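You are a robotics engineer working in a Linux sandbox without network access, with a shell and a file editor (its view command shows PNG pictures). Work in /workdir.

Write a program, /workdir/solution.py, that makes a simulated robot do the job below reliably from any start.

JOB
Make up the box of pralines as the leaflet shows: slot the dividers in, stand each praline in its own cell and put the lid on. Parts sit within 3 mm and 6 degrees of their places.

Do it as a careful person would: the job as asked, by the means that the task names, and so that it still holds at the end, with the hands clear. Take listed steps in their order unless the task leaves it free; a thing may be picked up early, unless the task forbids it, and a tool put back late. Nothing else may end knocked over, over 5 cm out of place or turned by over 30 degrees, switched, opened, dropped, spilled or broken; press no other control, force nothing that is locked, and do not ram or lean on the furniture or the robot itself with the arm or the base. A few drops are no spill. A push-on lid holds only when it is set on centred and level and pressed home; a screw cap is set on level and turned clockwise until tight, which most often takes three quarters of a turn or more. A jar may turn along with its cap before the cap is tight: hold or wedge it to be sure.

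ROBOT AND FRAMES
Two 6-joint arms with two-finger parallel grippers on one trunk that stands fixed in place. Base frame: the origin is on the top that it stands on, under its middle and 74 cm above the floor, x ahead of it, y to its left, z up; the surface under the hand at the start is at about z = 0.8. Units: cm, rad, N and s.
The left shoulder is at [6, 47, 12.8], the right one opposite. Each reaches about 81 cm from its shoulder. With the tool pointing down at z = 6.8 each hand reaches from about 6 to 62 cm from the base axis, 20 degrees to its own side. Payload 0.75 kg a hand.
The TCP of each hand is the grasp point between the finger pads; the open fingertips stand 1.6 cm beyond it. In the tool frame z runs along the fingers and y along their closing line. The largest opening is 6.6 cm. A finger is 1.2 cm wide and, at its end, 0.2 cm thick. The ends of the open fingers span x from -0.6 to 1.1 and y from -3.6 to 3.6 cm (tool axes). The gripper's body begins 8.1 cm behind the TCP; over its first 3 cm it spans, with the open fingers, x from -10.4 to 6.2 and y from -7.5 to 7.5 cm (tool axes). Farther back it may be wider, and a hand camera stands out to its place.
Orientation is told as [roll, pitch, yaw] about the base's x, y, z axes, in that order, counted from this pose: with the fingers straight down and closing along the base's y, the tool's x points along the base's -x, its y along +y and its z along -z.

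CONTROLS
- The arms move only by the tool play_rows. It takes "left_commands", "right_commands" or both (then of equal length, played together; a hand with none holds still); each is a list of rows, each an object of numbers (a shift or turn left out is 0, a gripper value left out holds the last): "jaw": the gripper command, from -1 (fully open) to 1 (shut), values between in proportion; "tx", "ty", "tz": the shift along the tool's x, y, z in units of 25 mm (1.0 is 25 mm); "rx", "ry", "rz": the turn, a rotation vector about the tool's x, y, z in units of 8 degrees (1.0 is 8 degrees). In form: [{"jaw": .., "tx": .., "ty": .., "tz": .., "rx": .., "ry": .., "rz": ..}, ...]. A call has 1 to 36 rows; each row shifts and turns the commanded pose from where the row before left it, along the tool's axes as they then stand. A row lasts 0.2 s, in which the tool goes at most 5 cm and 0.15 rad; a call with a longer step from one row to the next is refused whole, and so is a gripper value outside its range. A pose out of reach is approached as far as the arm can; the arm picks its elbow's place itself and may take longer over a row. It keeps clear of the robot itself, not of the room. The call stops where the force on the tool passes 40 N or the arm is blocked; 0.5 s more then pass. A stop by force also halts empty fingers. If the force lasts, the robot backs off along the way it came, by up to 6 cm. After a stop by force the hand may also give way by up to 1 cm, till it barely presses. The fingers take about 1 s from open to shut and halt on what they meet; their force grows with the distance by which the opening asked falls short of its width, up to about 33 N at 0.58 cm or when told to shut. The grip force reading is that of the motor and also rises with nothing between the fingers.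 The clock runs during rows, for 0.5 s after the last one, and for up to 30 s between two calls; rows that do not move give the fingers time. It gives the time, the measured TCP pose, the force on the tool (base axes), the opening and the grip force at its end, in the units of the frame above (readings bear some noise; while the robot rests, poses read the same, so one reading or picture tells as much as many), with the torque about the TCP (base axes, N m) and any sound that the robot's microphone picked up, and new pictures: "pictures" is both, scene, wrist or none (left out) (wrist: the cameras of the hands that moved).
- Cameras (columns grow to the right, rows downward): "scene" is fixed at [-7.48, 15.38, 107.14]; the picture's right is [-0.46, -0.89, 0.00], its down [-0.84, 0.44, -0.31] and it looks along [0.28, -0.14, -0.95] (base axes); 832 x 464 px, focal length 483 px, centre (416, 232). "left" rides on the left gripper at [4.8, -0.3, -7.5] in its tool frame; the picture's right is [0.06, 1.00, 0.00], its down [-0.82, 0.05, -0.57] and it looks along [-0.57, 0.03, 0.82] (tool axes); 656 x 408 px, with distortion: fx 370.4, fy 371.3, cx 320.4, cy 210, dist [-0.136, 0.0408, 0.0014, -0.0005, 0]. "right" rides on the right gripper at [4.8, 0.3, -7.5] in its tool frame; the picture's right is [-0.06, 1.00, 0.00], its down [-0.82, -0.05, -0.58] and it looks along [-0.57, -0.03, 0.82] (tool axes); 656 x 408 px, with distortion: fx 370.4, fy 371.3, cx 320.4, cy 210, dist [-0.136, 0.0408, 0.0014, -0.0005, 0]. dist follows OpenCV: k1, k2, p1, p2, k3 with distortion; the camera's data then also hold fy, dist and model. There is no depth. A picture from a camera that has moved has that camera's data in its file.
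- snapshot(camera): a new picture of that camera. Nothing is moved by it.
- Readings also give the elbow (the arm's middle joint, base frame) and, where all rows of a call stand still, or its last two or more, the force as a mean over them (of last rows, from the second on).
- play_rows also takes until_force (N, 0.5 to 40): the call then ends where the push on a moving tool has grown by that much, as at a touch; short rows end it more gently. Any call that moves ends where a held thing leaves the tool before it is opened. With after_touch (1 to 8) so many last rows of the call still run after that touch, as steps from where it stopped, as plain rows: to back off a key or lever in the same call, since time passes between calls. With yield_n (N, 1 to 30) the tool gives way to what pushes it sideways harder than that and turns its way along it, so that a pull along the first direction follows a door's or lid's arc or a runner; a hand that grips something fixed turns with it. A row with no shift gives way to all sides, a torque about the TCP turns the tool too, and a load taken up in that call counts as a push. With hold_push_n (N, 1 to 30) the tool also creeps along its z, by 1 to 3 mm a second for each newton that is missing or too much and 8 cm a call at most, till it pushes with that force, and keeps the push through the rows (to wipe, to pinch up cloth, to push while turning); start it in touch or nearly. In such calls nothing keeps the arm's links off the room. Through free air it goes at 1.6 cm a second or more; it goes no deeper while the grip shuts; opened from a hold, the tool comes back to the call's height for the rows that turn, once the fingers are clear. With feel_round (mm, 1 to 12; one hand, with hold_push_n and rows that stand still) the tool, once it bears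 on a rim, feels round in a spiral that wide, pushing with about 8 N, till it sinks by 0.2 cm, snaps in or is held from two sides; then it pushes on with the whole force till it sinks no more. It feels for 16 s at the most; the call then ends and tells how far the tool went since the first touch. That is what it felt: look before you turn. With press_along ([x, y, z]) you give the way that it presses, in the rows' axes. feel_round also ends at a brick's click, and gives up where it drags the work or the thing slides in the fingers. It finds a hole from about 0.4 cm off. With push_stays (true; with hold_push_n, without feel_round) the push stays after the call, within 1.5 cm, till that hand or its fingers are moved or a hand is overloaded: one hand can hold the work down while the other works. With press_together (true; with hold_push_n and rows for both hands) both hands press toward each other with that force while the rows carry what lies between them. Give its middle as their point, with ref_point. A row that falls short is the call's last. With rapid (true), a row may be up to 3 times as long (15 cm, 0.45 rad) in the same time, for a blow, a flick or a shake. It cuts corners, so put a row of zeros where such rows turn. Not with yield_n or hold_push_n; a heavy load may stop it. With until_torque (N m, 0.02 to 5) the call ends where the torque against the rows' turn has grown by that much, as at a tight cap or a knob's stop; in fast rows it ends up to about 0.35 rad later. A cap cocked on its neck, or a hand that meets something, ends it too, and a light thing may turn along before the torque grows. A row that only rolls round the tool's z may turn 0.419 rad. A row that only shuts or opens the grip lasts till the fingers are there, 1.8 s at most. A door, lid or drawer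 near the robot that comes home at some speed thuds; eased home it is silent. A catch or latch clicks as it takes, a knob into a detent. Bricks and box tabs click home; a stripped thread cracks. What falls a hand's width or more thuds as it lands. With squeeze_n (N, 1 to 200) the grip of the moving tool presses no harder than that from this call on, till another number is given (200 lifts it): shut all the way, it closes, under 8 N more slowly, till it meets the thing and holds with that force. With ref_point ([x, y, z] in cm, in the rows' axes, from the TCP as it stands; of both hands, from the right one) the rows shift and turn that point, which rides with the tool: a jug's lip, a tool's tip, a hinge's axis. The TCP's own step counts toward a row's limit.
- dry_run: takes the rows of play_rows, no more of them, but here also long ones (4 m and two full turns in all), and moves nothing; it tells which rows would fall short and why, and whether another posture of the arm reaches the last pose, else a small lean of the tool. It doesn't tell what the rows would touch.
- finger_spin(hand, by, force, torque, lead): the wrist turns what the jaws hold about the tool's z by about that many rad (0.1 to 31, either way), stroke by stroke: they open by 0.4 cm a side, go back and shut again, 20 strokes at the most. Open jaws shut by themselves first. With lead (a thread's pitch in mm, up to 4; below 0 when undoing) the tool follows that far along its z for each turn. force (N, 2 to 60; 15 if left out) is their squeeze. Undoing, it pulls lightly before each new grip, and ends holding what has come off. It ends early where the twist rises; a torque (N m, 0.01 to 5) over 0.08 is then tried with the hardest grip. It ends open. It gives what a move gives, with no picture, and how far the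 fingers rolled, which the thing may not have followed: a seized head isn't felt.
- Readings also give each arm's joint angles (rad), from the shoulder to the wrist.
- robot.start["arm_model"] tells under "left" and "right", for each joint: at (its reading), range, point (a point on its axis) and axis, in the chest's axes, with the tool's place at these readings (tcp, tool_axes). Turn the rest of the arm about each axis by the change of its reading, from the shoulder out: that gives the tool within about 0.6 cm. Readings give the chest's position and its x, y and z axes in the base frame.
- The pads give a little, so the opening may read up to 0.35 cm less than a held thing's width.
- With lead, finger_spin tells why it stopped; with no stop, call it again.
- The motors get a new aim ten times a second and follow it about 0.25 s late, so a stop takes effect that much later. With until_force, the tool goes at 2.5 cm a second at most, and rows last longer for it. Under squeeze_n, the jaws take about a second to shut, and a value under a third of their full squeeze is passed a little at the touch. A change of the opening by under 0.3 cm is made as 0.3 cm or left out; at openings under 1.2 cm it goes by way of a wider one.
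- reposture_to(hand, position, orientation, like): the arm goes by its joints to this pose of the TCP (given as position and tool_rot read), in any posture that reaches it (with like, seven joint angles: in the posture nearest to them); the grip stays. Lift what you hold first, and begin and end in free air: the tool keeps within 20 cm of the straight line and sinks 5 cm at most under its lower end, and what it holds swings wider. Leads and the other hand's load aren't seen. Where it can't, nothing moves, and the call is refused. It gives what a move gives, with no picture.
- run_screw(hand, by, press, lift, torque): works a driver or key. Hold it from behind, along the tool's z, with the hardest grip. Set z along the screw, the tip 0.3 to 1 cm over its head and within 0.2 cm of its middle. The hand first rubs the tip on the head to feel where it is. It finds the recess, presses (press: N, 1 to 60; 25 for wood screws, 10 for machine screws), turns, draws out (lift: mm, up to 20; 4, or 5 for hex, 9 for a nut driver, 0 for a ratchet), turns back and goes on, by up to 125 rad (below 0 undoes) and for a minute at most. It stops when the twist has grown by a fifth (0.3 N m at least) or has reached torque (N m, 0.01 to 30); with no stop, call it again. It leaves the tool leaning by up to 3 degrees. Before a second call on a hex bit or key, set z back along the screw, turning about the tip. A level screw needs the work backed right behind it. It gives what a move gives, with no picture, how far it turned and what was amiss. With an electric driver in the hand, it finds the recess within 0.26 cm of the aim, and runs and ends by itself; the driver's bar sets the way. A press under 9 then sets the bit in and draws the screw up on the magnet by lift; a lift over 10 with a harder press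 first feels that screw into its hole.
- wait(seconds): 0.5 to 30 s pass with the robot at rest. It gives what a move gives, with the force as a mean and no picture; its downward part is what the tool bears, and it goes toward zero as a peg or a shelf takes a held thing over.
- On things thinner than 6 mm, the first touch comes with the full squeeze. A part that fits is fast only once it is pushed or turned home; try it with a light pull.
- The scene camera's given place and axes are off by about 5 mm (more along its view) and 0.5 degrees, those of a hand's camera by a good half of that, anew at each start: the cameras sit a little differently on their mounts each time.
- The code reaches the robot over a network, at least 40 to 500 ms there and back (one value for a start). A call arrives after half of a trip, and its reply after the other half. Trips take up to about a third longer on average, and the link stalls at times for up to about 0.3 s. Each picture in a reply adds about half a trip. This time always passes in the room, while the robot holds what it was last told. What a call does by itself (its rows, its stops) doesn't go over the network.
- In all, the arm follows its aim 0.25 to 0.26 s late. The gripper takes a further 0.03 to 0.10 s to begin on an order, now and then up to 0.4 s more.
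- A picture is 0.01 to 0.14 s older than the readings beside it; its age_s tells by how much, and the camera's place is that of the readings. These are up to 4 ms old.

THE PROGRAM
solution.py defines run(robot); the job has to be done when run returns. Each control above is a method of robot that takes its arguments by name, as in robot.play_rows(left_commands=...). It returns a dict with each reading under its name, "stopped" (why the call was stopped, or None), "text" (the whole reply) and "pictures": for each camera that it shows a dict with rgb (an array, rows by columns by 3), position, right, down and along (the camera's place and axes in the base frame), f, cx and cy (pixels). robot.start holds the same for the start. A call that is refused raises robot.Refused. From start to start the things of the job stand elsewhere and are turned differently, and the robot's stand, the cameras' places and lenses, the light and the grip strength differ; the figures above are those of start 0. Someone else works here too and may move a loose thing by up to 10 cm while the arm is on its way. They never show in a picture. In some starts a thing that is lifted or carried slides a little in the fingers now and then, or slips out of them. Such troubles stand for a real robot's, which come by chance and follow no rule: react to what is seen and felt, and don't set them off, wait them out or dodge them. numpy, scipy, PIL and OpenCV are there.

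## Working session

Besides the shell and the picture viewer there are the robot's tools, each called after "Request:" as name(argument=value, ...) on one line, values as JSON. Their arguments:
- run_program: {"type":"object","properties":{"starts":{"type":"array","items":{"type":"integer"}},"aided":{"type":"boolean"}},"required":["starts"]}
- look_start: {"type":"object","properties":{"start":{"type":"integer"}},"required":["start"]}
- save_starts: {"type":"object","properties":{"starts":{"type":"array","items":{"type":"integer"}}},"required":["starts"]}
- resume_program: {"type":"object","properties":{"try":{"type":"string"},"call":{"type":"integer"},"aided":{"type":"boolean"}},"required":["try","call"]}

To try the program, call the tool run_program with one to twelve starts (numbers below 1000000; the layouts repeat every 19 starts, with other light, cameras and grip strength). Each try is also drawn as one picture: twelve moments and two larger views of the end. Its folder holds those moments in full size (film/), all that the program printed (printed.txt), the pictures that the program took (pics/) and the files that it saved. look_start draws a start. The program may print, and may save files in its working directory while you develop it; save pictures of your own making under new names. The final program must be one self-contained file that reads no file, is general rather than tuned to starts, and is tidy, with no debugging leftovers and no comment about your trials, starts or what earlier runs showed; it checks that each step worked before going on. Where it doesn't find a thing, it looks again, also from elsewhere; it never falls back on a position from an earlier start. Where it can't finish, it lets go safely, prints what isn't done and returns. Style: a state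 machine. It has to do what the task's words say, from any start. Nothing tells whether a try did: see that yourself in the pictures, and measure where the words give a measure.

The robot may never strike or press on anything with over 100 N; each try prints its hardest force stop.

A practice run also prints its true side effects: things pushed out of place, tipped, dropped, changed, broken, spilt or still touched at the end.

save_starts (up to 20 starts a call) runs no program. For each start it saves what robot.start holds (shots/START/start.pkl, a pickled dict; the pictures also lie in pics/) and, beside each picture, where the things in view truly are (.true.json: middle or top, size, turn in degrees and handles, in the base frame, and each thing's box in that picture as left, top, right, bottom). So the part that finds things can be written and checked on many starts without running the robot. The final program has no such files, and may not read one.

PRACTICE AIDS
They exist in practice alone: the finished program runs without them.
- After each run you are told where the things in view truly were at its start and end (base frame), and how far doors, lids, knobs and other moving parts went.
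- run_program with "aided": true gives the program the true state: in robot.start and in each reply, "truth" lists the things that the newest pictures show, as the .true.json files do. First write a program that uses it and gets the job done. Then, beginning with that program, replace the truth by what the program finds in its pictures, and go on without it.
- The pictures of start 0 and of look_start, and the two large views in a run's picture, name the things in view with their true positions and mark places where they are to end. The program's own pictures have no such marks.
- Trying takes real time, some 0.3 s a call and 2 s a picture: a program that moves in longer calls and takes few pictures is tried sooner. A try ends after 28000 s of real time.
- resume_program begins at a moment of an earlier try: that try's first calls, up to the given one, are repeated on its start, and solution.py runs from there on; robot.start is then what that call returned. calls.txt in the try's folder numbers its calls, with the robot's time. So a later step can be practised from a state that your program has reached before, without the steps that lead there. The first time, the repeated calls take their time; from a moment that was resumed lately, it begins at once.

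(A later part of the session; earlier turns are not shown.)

Request:
run_program(starts=[209001,190009,190010,190011,190012,190013,190014,190015,190016,190018])

```text
start 209001: the program ran to its end; ended at 1917 s after 697 calls; force stops 0; side effects: none; picture: runs/072_start209001/film.png
truly, at the start (base frame, cm): long divider middle [10.9, 26.0, 1.7], turned -90.0 degrees; long divider middle [13.7, 26.0, 1.7], turned -90.0 degrees; short divider middle [16.5, 26.0, 1.7], turned -90.0 degrees; short divider middle [19.3, 26.0, 1.7], turned -90.0 degrees; short divider middle [22.1, 26.0, 1.7], turned -90.0 degrees; dark praline middle [36.3, -1.3, 1.2], turned -9.0 degrees; dark praline middle [6.1, -9.8, 1.2], turned 120.0 degrees; dark praline middle [24.8, -22.0, 2.6], turned 162.0 degrees; dark praline middle [35.2, -40.3, 1.2], turned -82.0 degrees; cherry praline middle [17.0, -34.1, 2.7], turned -167.0 degrees; cherry praline middle [39.0, -7.0, 1.3], turned -176.0 degrees; cherry praline middle [9.2, -28.2, 1.3], turned -84.0 degrees; cherry praline middle [33.6, -17.7, 1.3], turned 120.0 degrees; pistachio praline middle [39.1, -23.4, 1.2], turned 131.0 degrees; pistachio praline middle [6.8, -16.7, 1.2], turned 10.0 degrees; layered praline middle [1.8, -23.1, 1.2], turned -84.0 degrees
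truly, at the end (base frame, cm): long divider middle [22.9, -0.1, 2.1], turned -90.0 degrees; long divider middle [19.0, -0.1, 2.1], turned -90.0 degrees; short divider middle [20.9, -4.1, 2.1], turned 0.0 degrees; short divider middle [20.9, -0.1, 2.1], turned 0.0 degrees; short divider middle [20.9, 4.0, 2.1], turned 0.0 degrees; dark praline middle [17.0, 5.8, 2.4], turned 0.0 degrees; dark praline middle [21.0, 2.0, 2.4], turned -151.0 degrees; dark praline middle [25.0, -6.1, 2.4], turned 160.0 degrees; dark praline middle [21.0, -2.0, 2.4], turned -59.0 degrees; cherry praline middle [17.0, -6.1, 2.5], turned -179.0 degrees; cherry praline middle [21.1, -6.2, 2.5], turned -131.0 degrees; cherry praline middle [25.0, 5.9, 2.5], turned -26.0 degrees; cherry praline middle [21.1, 6.0, 2.5], turned 150.0 degrees; pistachio praline middle [25.0, -2.1, 2.4], turned 159.0 degrees; pistachio praline middle [17.0, 2.0, 2.4], turned 109.0 degrees; layered praline middle [25.0, 1.9, 2.4], turned 180.0 degrees
Setback: the dark praline is not where it was
The box is made up.

start 190009: the program ran to its end; ended at 1769 s after 686 calls; force stops 0; side effects: none; picture: runs/072_start190009/film.png
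truly, at the start (base frame, cm): long divider middle [20.9, 36.0, 1.7], turned -90.0 degrees; long divider middle [23.7, 36.0, 1.7], turned -90.0 degrees; short divider middle [26.5, 36.0, 1.7], turned -90.0 degrees; short divider middle [29.3, 36.0, 1.7], turned -90.0 degrees; short divider middle [32.1, 36.0, 1.7], turned -90.0 degrees; dark praline middle [46.2, 9.8, 1.2], turned 78.0 degrees; dark praline middle [18.9, -21.6, 1.2], turned 97.0 degrees; dark praline middle [31.0, -12.9, 2.6], turned 112.0 degrees; cherry praline middle [20.0, 14.2, 1.3], turned -4.0 degrees; cherry praline middle [42.8, -5.8, 1.3], turned -38.0 degrees; cherry praline middle [24.3, -2.0, 1.3], turned 99.0 degrees; cherry praline middle [29.2, -21.1, 2.7], turned -27.0 degrees; pistachio praline middle [24.6, -8.7, 2.6], turned -134.0 degrees; pistachio praline middle [49.9, -5.8, 1.2], turned -62.0 degrees; layered praline middle [36.9, -20.8, 2.6], turned 131.0 degrees; layered praline middle [18.1, -27.4, 1.2], turned 65.0 degrees
truly, at the end (base frame, cm): long divider middle [33.0, 10.1, 2.1], turned -90.0 degrees; long divider middle [29.0, 10.1, 2.1], turned -91.0 degrees; short divider middle [31.0, 6.1, 2.1], turned 0.0 degrees; short divider middle [31.0, 10.0, 2.1], turned 0.0 degrees; short divider middle [31.0, 14.0, 2.1], turned 0.0 degrees; dark praline middle [27.1, 15.9, 2.4], turned 95.0 degrees; dark praline middle [31.0, 8.1, 2.4], turned -34.0 degrees; dark praline middle [31.0, 12.0, 2.4], turned 137.0 degrees; dark praline middle [35.0, 4.0, 2.4], turned 109.0 degrees; cherry praline middle [31.1, 16.1, 2.5], turned -33.0 degrees; cherry praline middle [31.0, 4.0, 2.5], turned -23.0 degrees; cherry praline middle [35.1, 16.0, 2.5], turned 139.0 degrees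; cherry praline middle [26.9, 3.9, 2.5], turned -27.0 degrees; pistachio praline middle [27.1, 12.0, 2.4], turned -102.0 degrees; pistachio praline middle [35.1, 8.1, 2.4], turned -35.0 degrees; layered praline middle [35.0, 12.0, 2.4], turned 180.0 degrees
Setback: the divider did not go into its slots
Setback: the cherry praline is not where it was
The box is made up.

start 190010: the program ran to its end; ended at 1588 s after 650 calls; force stops 0; side effects: none; picture: runs/072_start190010/film.png
truly, at the start (base frame, cm): long divider middle [20.9, 36.0, 1.7], turned -90.0 degrees; long divider middle [23.7, 36.0, 1.7], turned -90.0 degrees; short divider middle [26.5, 36.0, 1.7], turned -90.0 degrees; short divider middle [29.3, 36.0, 1.7], turned -90.0 degrees; short divider middle [32.1, 36.0, 1.7], turned -90.0 degrees; dark praline middle [23.2, -2.7, 1.2], turned -116.0 degrees; dark praline middle [48.8, 7.1, 1.2], turned -112.0 degrees; dark praline middle [48.2, -2.9, 1.2], turned -10.0 degrees; dark praline middle [32.4, -16.2, 2.6], turned -61.0 degrees; cherry praline middle [43.2, 20.8, 1.3], turned -29.0 degrees; cherry praline middle [16.1, -3.6, 1.3], turned 146.0 degrees; cherry praline middle [14.6, -18.9, 1.3], turned 93.0 degrees; cherry praline middle [33.0, -36.7, 1.3], turned -11.0 degrees; pistachio praline middle [35.9, -24.0, 2.6], turned -42.0 degrees; pistachio praline middle [18.4, -33.8, 1.2], turned 27.0 degrees; layered praline middle [19.1, -16.4, 1.2], turned -48.0 degrees
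truly, at the end (base frame, cm): long divider middle [33.0, 9.9, 2.1], turned -90.0 degrees; long divider middle [29.0, 9.9, 2.1], turned -90.0 degrees; short divider middle [31.0, 6.0, 2.1], turned 0.0 degrees; short divider middle [31.0, 9.9, 2.1], turned 0.0 degrees; short divider middle [31.0, 13.9, 2.1], turned 0.0 degrees; dark praline middle [31.0, 11.8, 2.4], turned -87.0 degrees; dark praline middle [26.9, 15.9, 2.4], turned -161.0 degrees; dark praline middle [35.0, 4.0, 2.4], turned -6.0 degrees; dark praline middle [31.0, 7.9, 2.4], turned -60.0 degrees; cherry praline middle [34.9, 15.8, 2.5], turned -41.0 degrees; cherry praline middle [30.9, 15.9, 2.5], turned -170.0 degrees; cherry praline middle [30.9, 3.8, 2.5], turned 62.0 degrees; cherry praline middle [27.0, 3.8, 2.5], turned 15.0 degrees; pistachio praline middle [34.9, 8.0, 2.4], turned -34.0 degrees; pistachio praline middle [26.9, 11.8, 2.4], turned 97.0 degrees; layered praline middle [35.0, 12.0, 2.4], turned 0.0 degrees
Setback: the layered praline is not where it was
The box is made up.

start 190011: the program ran to its end; ended at 1647 s after 729 calls; force stops 0; side effects: none; picture: runs/072_start190011/film.png
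truly, at the start (base frame, cm): long divider middle [20.9, 36.0, 1.7], turned -90.0 degrees; long divider middle [23.7, 36.0, 1.7], turned -90.0 degrees; short divider middle [26.5, 36.0, 1.7], turned -90.0 degrees; short divider middle [29.3, 36.0, 1.7], turned -90.0 degrees; short divider middle [32.1, 36.0, 1.7], turned -90.0 degrees; dark praline middle [43.1, 6.2, 1.2], turned -36.0 degrees; dark praline middle [29.1, -10.0, 2.6], turned -3.0 degrees; dark praline middle [13.9, -23.1, 1.2], turned -167.0 degrees; dark praline middle [30.2, -23.2, 2.6], turned 36.0 degrees; cherry praline middle [31.5, -36.2, 1.3], turned -45.0 degrees; cherry praline middle [47.0, -21.4, 1.4], turned -18.0 degrees; cherry praline middle [45.9, -32.3, 1.3], turned -178.0 degrees; pistachio praline middle [42.1, 21.9, 1.2], turned -12.0 degrees; pistachio praline middle [37.9, -2.4, 1.2], turned 14.0 degrees; layered praline middle [47.1, -11.3, 1.2], turned -17.0 degrees; layered praline middle [15.3, -29.1, 1.2], turned -14.0 degrees
truly, at the end (base frame, cm): long divider middle [32.9, 9.9, 2.1], turned -90.0 degrees; long divider middle [28.9, 9.9, 2.1], turned -90.0 degrees; short divider middle [31.0, 5.9, 2.1], turned 0.0 degrees; short divider middle [31.0, 9.9, 2.1], turned 0.0 degrees; short divider middle [31.0, 13.9, 2.1], turned 0.0 degrees; dark praline middle [31.0, 11.9, 2.4], turned -35.0 degrees; dark praline middle [35.0, 3.9, 2.4], turned -21.0 degrees; dark praline middle [27.0, 15.9, 2.4], turned -151.0 degrees; dark praline middle [31.0, 7.9, 2.4], turned 39.0 degrees; cherry praline middle [35.0, 16.0, 2.5], turned -44.0 degrees; cherry praline middle [31.0, 3.8, 2.5], turned -29.0 degrees; cherry praline middle [30.9, 16.0, 2.5], turned 104.0 degrees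; cherry praline middle [26.9, 3.8, 2.5], turned -154.0 degrees; pistachio praline middle [27.1, 11.7, 2.4], turned -10.0 degrees; pistachio praline middle [35.0, 8.0, 2.4], turned -67.0 degrees; layered praline middle [34.9, 11.8, 2.4], turned 1.0 degrees
Setback: the cherry praline is not where it was
Setback: the lid has slid in the fingers
Setback: the left arm was stopped: stopped in row 6 (left hand): the held thing left the tool; the commanded pose is now the measured one
Setback: the fingers do not hold the lid
The box is made up.

start 190012: the program ran to its end; ended at 1732 s after 672 calls; force stops 0; side effects: none; picture: runs/072_start190012/film.png
truly, at the start (base frame, cm): long divider middle [20.9, 36.0, 1.7], turned -90.0 degrees; long divider middle [23.7, 36.0, 1.7], turned -90.0 degrees; short divider middle [26.5, 36.0, 1.7], turned -90.0 degrees; short divider middle [29.3, 36.0, 1.7], turned -90.0 degrees; short divider middle [32.1, 36.0, 1.7], turned -90.0 degrees; dark praline middle [16.4, -29.3, 1.2], turned -166.0 degrees; dark praline middle [43.5, -31.6, 1.2], turned -105.0 degrees; dark praline middle [30.3, -19.9, 2.6], turned -174.0 degrees; cherry praline middle [24.4, -9.2, 2.7], turned -83.0 degrees; cherry praline middle [43.7, -5.0, 1.3], turned 177.0 degrees; cherry praline middle [13.3, -9.4, 1.3], turned -4.0 degrees; cherry praline middle [13.5, -16.5, 1.3], turned 90.0 degrees; pistachio praline middle [48.8, -16.8, 1.2], turned 12.0 degrees; layered praline middle [41.3, 2.9, 1.2], turned -53.0 degrees; layered praline middle [22.8, -32.9, 1.2], turned 92.0 degrees; clear box lid middle [47.1, 44.6, 2.7], turned -111.0 degrees
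truly, at the end (base frame, cm): long divider middle [33.0, 9.9, 2.1], turned -90.0 degrees; long divider middle [28.9, 9.9, 2.1], turned -90.0 degrees; short divider middle [31.0, 6.0, 2.1], turned 0.0 degrees; short divider middle [30.9, 9.9, 2.1], turned 0.0 degrees; short divider middle [30.9, 13.9, 2.1], turned 0.0 degrees; dark praline middle [35.1, 4.0, 2.4], turned 180.0 degrees; dark praline middle [27.1, 15.9, 2.4], turned -140.0 degrees; dark praline middle [31.1, 12.0, 2.4], turned -53.0 degrees; dark praline middle [31.1, 8.0, 2.4], turned -178.0 degrees; cherry praline middle [26.9, 3.9, 2.5], turned -156.0 degrees; cherry praline middle [30.9, 3.9, 2.5], turned 180.0 degrees; cherry praline middle [30.9, 15.9, 2.5], turned -46.0 degrees; cherry praline middle [34.9, 15.9, 2.5], turned 134.0 degrees; pistachio praline middle [35.0, 8.0, 2.4], turned 27.0 degrees; pistachio praline middle [26.9, 11.9, 2.4], turned 80.0 degrees; layered praline middle [34.8, 11.9, 2.4], turned 0.0 degrees
Setback: the right arm was stopped: stopped in row 11 (right hand): the held thing left the tool; the commanded pose is now the measured one
Setback: the dark praline slipped out of the fingers
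The box is made up.

start 190013: the program ran to its end; ended at 1305 s after 587 calls; force stops 0; side effects: none; picture: runs/072_start190013/film.png
truly, at the start (base frame, cm): long divider middle [20.9, 36.0, 1.7], turned -90.0 degrees; long divider middle [23.7, 36.0, 1.7], turned -90.0 degrees; short divider middle [26.5, 36.0, 1.7], turned -90.0 degrees; short divider middle [29.3, 36.0, 1.7], turned -90.0 degrees; short divider middle [32.1, 36.0, 1.7], turned -90.0 degrees; dark praline middle [47.3, -1.9, 1.2], turned -38.0 degrees; dark praline middle [48.7, -8.4, 1.2], turned 10.0 degrees; dark praline middle [18.6, -14.4, 1.2], turned -40.0 degrees; cherry praline middle [16.3, 18.2, 1.3], turned -86.0 degrees; cherry praline middle [49.4, 10.4, 1.3], turned -147.0 degrees; cherry praline middle [37.7, -14.6, 2.7], turned -137.0 degrees; cherry praline middle [43.4, -24.3, 1.3], turned -90.0 degrees; pistachio praline middle [18.9, -26.0, 1.2], turned -158.0 degrees; pistachio praline middle [16.9, -6.4, 1.2], turned 124.0 degrees; layered praline middle [26.3, -12.6, 2.6], turned -11.0 degrees; layered praline middle [42.1, -34.0, 1.2], turned -72.0 degrees
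truly, at the end (base frame, cm): long divider middle [33.0, 9.9, 2.1], turned -90.0 degrees; long divider middle [29.0, 9.9, 2.1], turned -90.0 degrees; short divider middle [31.0, 6.0, 2.1], turned 0.0 degrees; short divider middle [31.0, 10.0, 2.1], turned 0.0 degrees; short divider middle [31.0, 13.9, 2.1], turned 0.0 degrees; dark praline middle [27.0, 16.0, 2.4], turned -36.0 degrees; dark praline middle [31.1, 8.0, 2.4], turned 41.0 degrees; dark praline middle [31.0, 11.9, 2.4], turned -124.0 degrees; dark praline middle [35.1, 4.0, 2.4], turned -12.0 degrees; cherry praline middle [34.9, 16.1, 2.5], turned -60.0 degrees; cherry praline middle [31.2, 15.9, 2.5], turned 170.0 degrees; cherry praline middle [26.8, 3.8, 2.5], turned -140.0 degrees; cherry praline middle [30.9, 3.8, 2.5], turned -46.0 degrees; pistachio praline middle [35.0, 8.0, 2.4], turned -120.0 degrees; pistachio praline middle [26.9, 11.8, 2.4], turned 155.0 degrees; layered praline middle [35.1, 11.8, 2.4], turned 90.0 degrees
The box is made up.

start 190014: the program ran to its end; ended at 1425 s after 621 calls; force stops 0; side effects: none; picture: runs/072_start190014/film.png
truly, at the start (base frame, cm): long divider middle [20.9, 36.0, 1.7], turned -90.0 degrees; long divider middle [23.7, 36.0, 1.7], turned -90.0 degrees; short divider middle [26.5, 36.0, 1.7], turned -90.0 degrees; short divider middle [29.3, 36.0, 1.7], turned -90.0 degrees; short divider middle [32.1, 36.0, 1.7], turned -90.0 degrees; dark praline middle [19.1, -29.1, 1.2], turned 28.0 degrees; dark praline middle [49.1, -8.7, 1.2], turned 131.0 degrees; dark praline middle [32.9, -25.2, 2.6], turned -127.0 degrees; cherry praline middle [34.9, -12.1, 2.7], turned 173.0 degrees; cherry praline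 middle [16.5, -1.5, 1.3], turned 69.0 degrees; cherry praline middle [16.0, -21.9, 1.3], turned -116.0 degrees; pistachio praline middle [49.1, 6.0, 1.2], turned 54.0 degrees; pistachio praline middle [29.1, -35.2, 1.2], turned -25.0 degrees; layered praline middle [27.4, -17.4, 2.6], turned 33.0 degrees; layered praline middle [31.9, -3.1, 1.4], turned 90.0 degrees; clear box lid middle [50.5, 39.3, 2.7], turned -34.0 degrees
truly, at the end (base frame, cm): long divider middle [33.0, 9.9, 2.1], turned -90.0 degrees; long divider middle [29.0, 9.9, 2.1], turned -90.0 degrees; short divider middle [31.0, 6.0, 2.1], turned 0.0 degrees; short divider middle [31.0, 10.0, 2.1], turned 0.0 degrees; short divider middle [31.0, 13.9, 2.1], turned 0.0 degrees; dark praline middle [35.0, 4.0, 2.4], turned 69.0 degrees; dark praline middle [26.9, 16.0, 2.4], turned -138.0 degrees; dark praline middle [31.1, 12.0, 2.4], turned 8.0 degrees; dark praline middle [31.1, 8.1, 2.4], turned -123.0 degrees; cherry praline middle [30.9, 16.0, 2.5], turned -51.0 degrees; cherry praline middle [26.9, 3.9, 2.5], turned 174.0 degrees; cherry praline middle [35.0, 16.0, 2.5], turned 99.0 degrees; cherry praline middle [30.9, 3.9, 2.5], turned -148.0 degrees; pistachio praline middle [26.9, 11.8, 2.4], turned 10.0 degrees; pistachio praline middle [35.1, 8.0, 2.4], turned -11.0 degrees; layered praline middle [26.9, 7.9, 2.4], turned 179.0 degrees
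The box is made up.

start 190015: the program ran to its end; ended at 1601 s after 575 calls; force stops 0; side effects: none; picture: runs/072_start190015/film.png
truly, at the start (base frame, cm): long divider middle [20.9, 36.0, 1.7], turned -90.0 degrees; long divider middle [23.7, 36.0, 1.7], turned -90.0 degrees; short divider middle [26.5, 36.0, 1.7], turned -90.0 degrees; short divider middle [29.3, 36.0, 1.7], turned -90.0 degrees; short divider middle [32.1, 36.0, 1.7], turned -90.0 degrees; dark praline middle [19.7, 11.8, 1.2], turned -64.0 degrees; dark praline middle [18.5, -35.7, 1.2], turned 125.0 degrees; dark praline middle [38.4, -2.8, 1.2], turned 12.0 degrees; dark praline middle [30.5, -36.4, 1.2], turned -144.0 degrees; cherry praline middle [14.4, 0.6, 1.3], turned 39.0 degrees; cherry praline middle [47.4, -26.2, 1.3], turned 156.0 degrees; cherry praline middle [49.4, -0.2, 1.3], turned -46.0 degrees; cherry praline middle [26.0, -17.0, 2.7], turned -39.0 degrees; pistachio praline middle [19.5, -23.1, 1.2], turned -62.0 degrees; pistachio praline middle [47.3, -7.8, 1.2], turned 50.0 degrees; layered praline middle [30.7, -26.2, 2.6], turned -68.0 degrees
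truly, at the end (base frame, cm): long divider middle [33.0, 9.9, 2.1], turned -90.0 degrees; long divider middle [29.0, 9.9, 2.1], turned -90.0 degrees; short divider middle [31.0, 5.9, 2.1], turned 0.0 degrees; short divider middle [31.0, 10.0, 2.1], turned 0.0 degrees; short divider middle [31.0, 14.0, 2.1], turned 0.0 degrees; dark praline middle [31.1, 11.8, 2.4], turned -93.0 degrees; dark praline middle [31.0, 8.0, 2.4], turned 0.0 degrees; dark praline middle [27.1, 15.9, 2.4], turned 37.0 degrees; dark praline middle [35.1, 4.0, 2.4], turned -120.0 degrees; cherry praline middle [35.0, 15.9, 2.5], turned 71.0 degrees; cherry praline middle [30.9, 15.9, 2.5], turned -144.0 degrees; cherry praline middle [31.0, 3.9, 2.5], turned -30.0 degrees; cherry praline middle [27.0, 3.8, 2.5], turned -54.0 degrees; pistachio praline middle [27.0, 12.0, 2.4], turned -16.0 degrees; pistachio praline middle [35.0, 8.0, 2.4], turned 51.0 degrees; layered praline middle [35.0, 11.8, 2.4], turned -180.0 degrees
The box is made up.

start 190016: the program ran to its end; ended at 1397 s after 610 calls; force stops 0; side effects: none; picture: runs/072_start190016/film.png
truly, at the start (base frame, cm): long divider middle [20.9, 36.0, 1.7], turned -90.0 degrees; long divider middle [23.7, 36.0, 1.7], turned -90.0 degrees; short divider middle [26.5, 36.0, 1.7], turned -90.0 degrees; short divider middle [29.3, 36.0, 1.7], turned -90.0 degrees; short divider middle [32.1, 36.0, 1.7], turned -90.0 degrees; dark praline middle [16.5, -5.3, 1.2], turned -5.0 degrees; dark praline middle [17.4, -32.4, 1.2], turned 73.0 degrees; dark praline middle [14.0, -11.3, 1.2], turned -174.0 degrees; cherry praline middle [33.8, -26.2, 2.7], turned 31.0 degrees; cherry praline middle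 [13.1, 4.2, 1.3], turned -3.0 degrees; cherry praline middle [15.7, -18.7, 1.3], turned 11.0 degrees; cherry praline middle [36.6, -13.9, 2.7], turned 20.0 degrees; pistachio praline middle [46.1, 14.7, 1.2], turned -86.0 degrees; pistachio praline middle [27.8, -17.0, 2.6], turned 123.0 degrees; layered praline middle [23.9, -35.1, 1.2], turned 100.0 degrees; layered praline middle [34.2, -34.9, 1.2], turned -142.0 degrees
truly, at the end (base frame, cm): long divider middle [33.0, 10.0, 2.1], turned -90.0 degrees; long divider middle [29.0, 10.0, 2.1], turned -90.0 degrees; short divider middle [31.0, 6.0, 2.1], turned 0.0 degrees; short divider middle [31.0, 9.9, 2.1], turned 0.0 degrees; short divider middle [31.0, 13.9, 2.1], turned 0.0 degrees; dark praline middle [31.0, 11.9, 2.4], turned 24.0 degrees; dark praline middle [35.1, 4.0, 2.4], turned -63.0 degrees; dark praline middle [31.1, 8.0, 2.4], turned 38.0 degrees; dark praline middle [26.9, 15.9, 2.4], turned -128.0 degrees; cherry praline middle [31.0, 3.9, 2.5], turned 45.0 degrees; cherry praline middle [35.0, 15.9, 2.5], turned 27.0 degrees; cherry praline middle [30.9, 16.0, 2.5], turned 60.0 degrees; cherry praline middle [27.0, 4.0, 2.5], turned 19.0 degrees; pistachio praline middle [27.0, 11.9, 2.4], turned -129.0 degrees; pistachio praline middle [35.0, 7.9, 2.4], turned -145.0 degrees; layered praline middle [27.0, 8.0, 2.4], turned 180.0 degrees
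The box is made up.

start 190018: the program ran to its end; ended at 1807 s after 756 calls; force stops 0; side effects: none; picture: runs/072_start190018/film.png
truly, at the start (base frame, cm): long divider middle [20.9, 36.0, 1.7], turned -90.0 degrees; long divider middle [23.7, 36.0, 1.7], turned -90.0 degrees; short divider middle [26.5, 36.0, 1.7], turned -90.0 degrees; short divider middle [29.3, 36.0, 1.7], turned -90.0 degrees; short divider middle [32.1, 36.0, 1.7], turned -90.0 degrees; dark praline middle [44.5, -15.1, 1.2], turned 1.0 degrees; dark praline middle [19.3, -22.3, 1.2], turned 80.0 degrees; dark praline middle [47.5, -15.6, 1.2], turned -23.0 degrees; dark praline middle [42.8, -0.9, 1.2], turned 5.0 degrees; cherry praline middle [47.2, -25.0, 1.3], turned -51.0 degrees; cherry praline middle [44.3, -34.7, 1.3], turned 86.0 degrees; cherry praline middle [17.0, -4.4, 1.3], turned 168.0 degrees; cherry praline middle [19.7, 4.5, 1.3], turned -172.0 degrees; pistachio praline middle [17.5, 18.2, 1.2], turned 170.0 degrees; pistachio praline middle [15.1, -31.2, 1.2], turned 154.0 degrees; layered praline middle [29.9, -24.7, 2.6], turned 162.0 degrees
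truly, at the end (base frame, cm): long divider middle [33.0, 10.0, 2.1], turned -90.0 degrees; long divider middle [29.0, 10.0, 2.1], turned -90.0 degrees; short divider middle [31.0, 6.0, 2.1], turned 0.0 degrees; short divider middle [31.0, 10.0, 2.1], turned 0.0 degrees; short divider middle [31.0, 14.0, 2.1], turned 0.0 degrees; dark praline middle [31.1, 12.1, 2.4], turned -96.0 degrees; dark praline middle [31.0, 8.0, 2.4], turned 115.0 degrees; dark praline middle [27.0, 16.0, 2.4], turned 35.0 degrees; dark praline middle [34.9, 4.0, 2.4], turned 30.0 degrees; cherry praline middle [27.0, 4.0, 2.5], turned -96.0 degrees; cherry praline middle [30.9, 4.0, 2.5], turned 116.0 degrees; cherry praline middle [30.9, 16.0, 2.5], turned -15.0 degrees; cherry praline middle [35.0, 16.0, 2.5], turned 175.0 degrees; pistachio praline middle [26.9, 12.0, 2.4], turned -167.0 degrees; pistachio praline middle [35.0, 8.1, 2.4], turned -87.0 degrees; layered praline middle [35.1, 12.0, 2.4], turned 180.0 degrees
Setback: the cherry praline has moved
Setback: the cherry praline is not where it was
The box is made up.
```

```bash
cd /workdir && cat tools/endviews.py && python tools/endviews.py 072
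```

```text
import sys,glob,cv2,numpy as np
T=[]
for d in sorted(glob.glob(f'/workdir/runs/{sys.argv[1]}_*')):
    p=sorted(glob.glob(d+'/pics/*.png'),key=lambda f:int(f.split('/')[-1].split('_')[0]))[-3]
    im=cv2.imread(p)[40:340,128:528].copy(); cv2.putText(im,d.split('start')[1],(4,18),0,0.6,(0,255,255),2); T.append(im)
while len(T)%4: T.append(np.zeros_like(T[0]))
cv2.imwrite(f'/workdir/v/end_{sys.argv[1]}.png',np.vstack([np.hstack(T[i:i+4]) for i in range(0,len(T),4)]))
```

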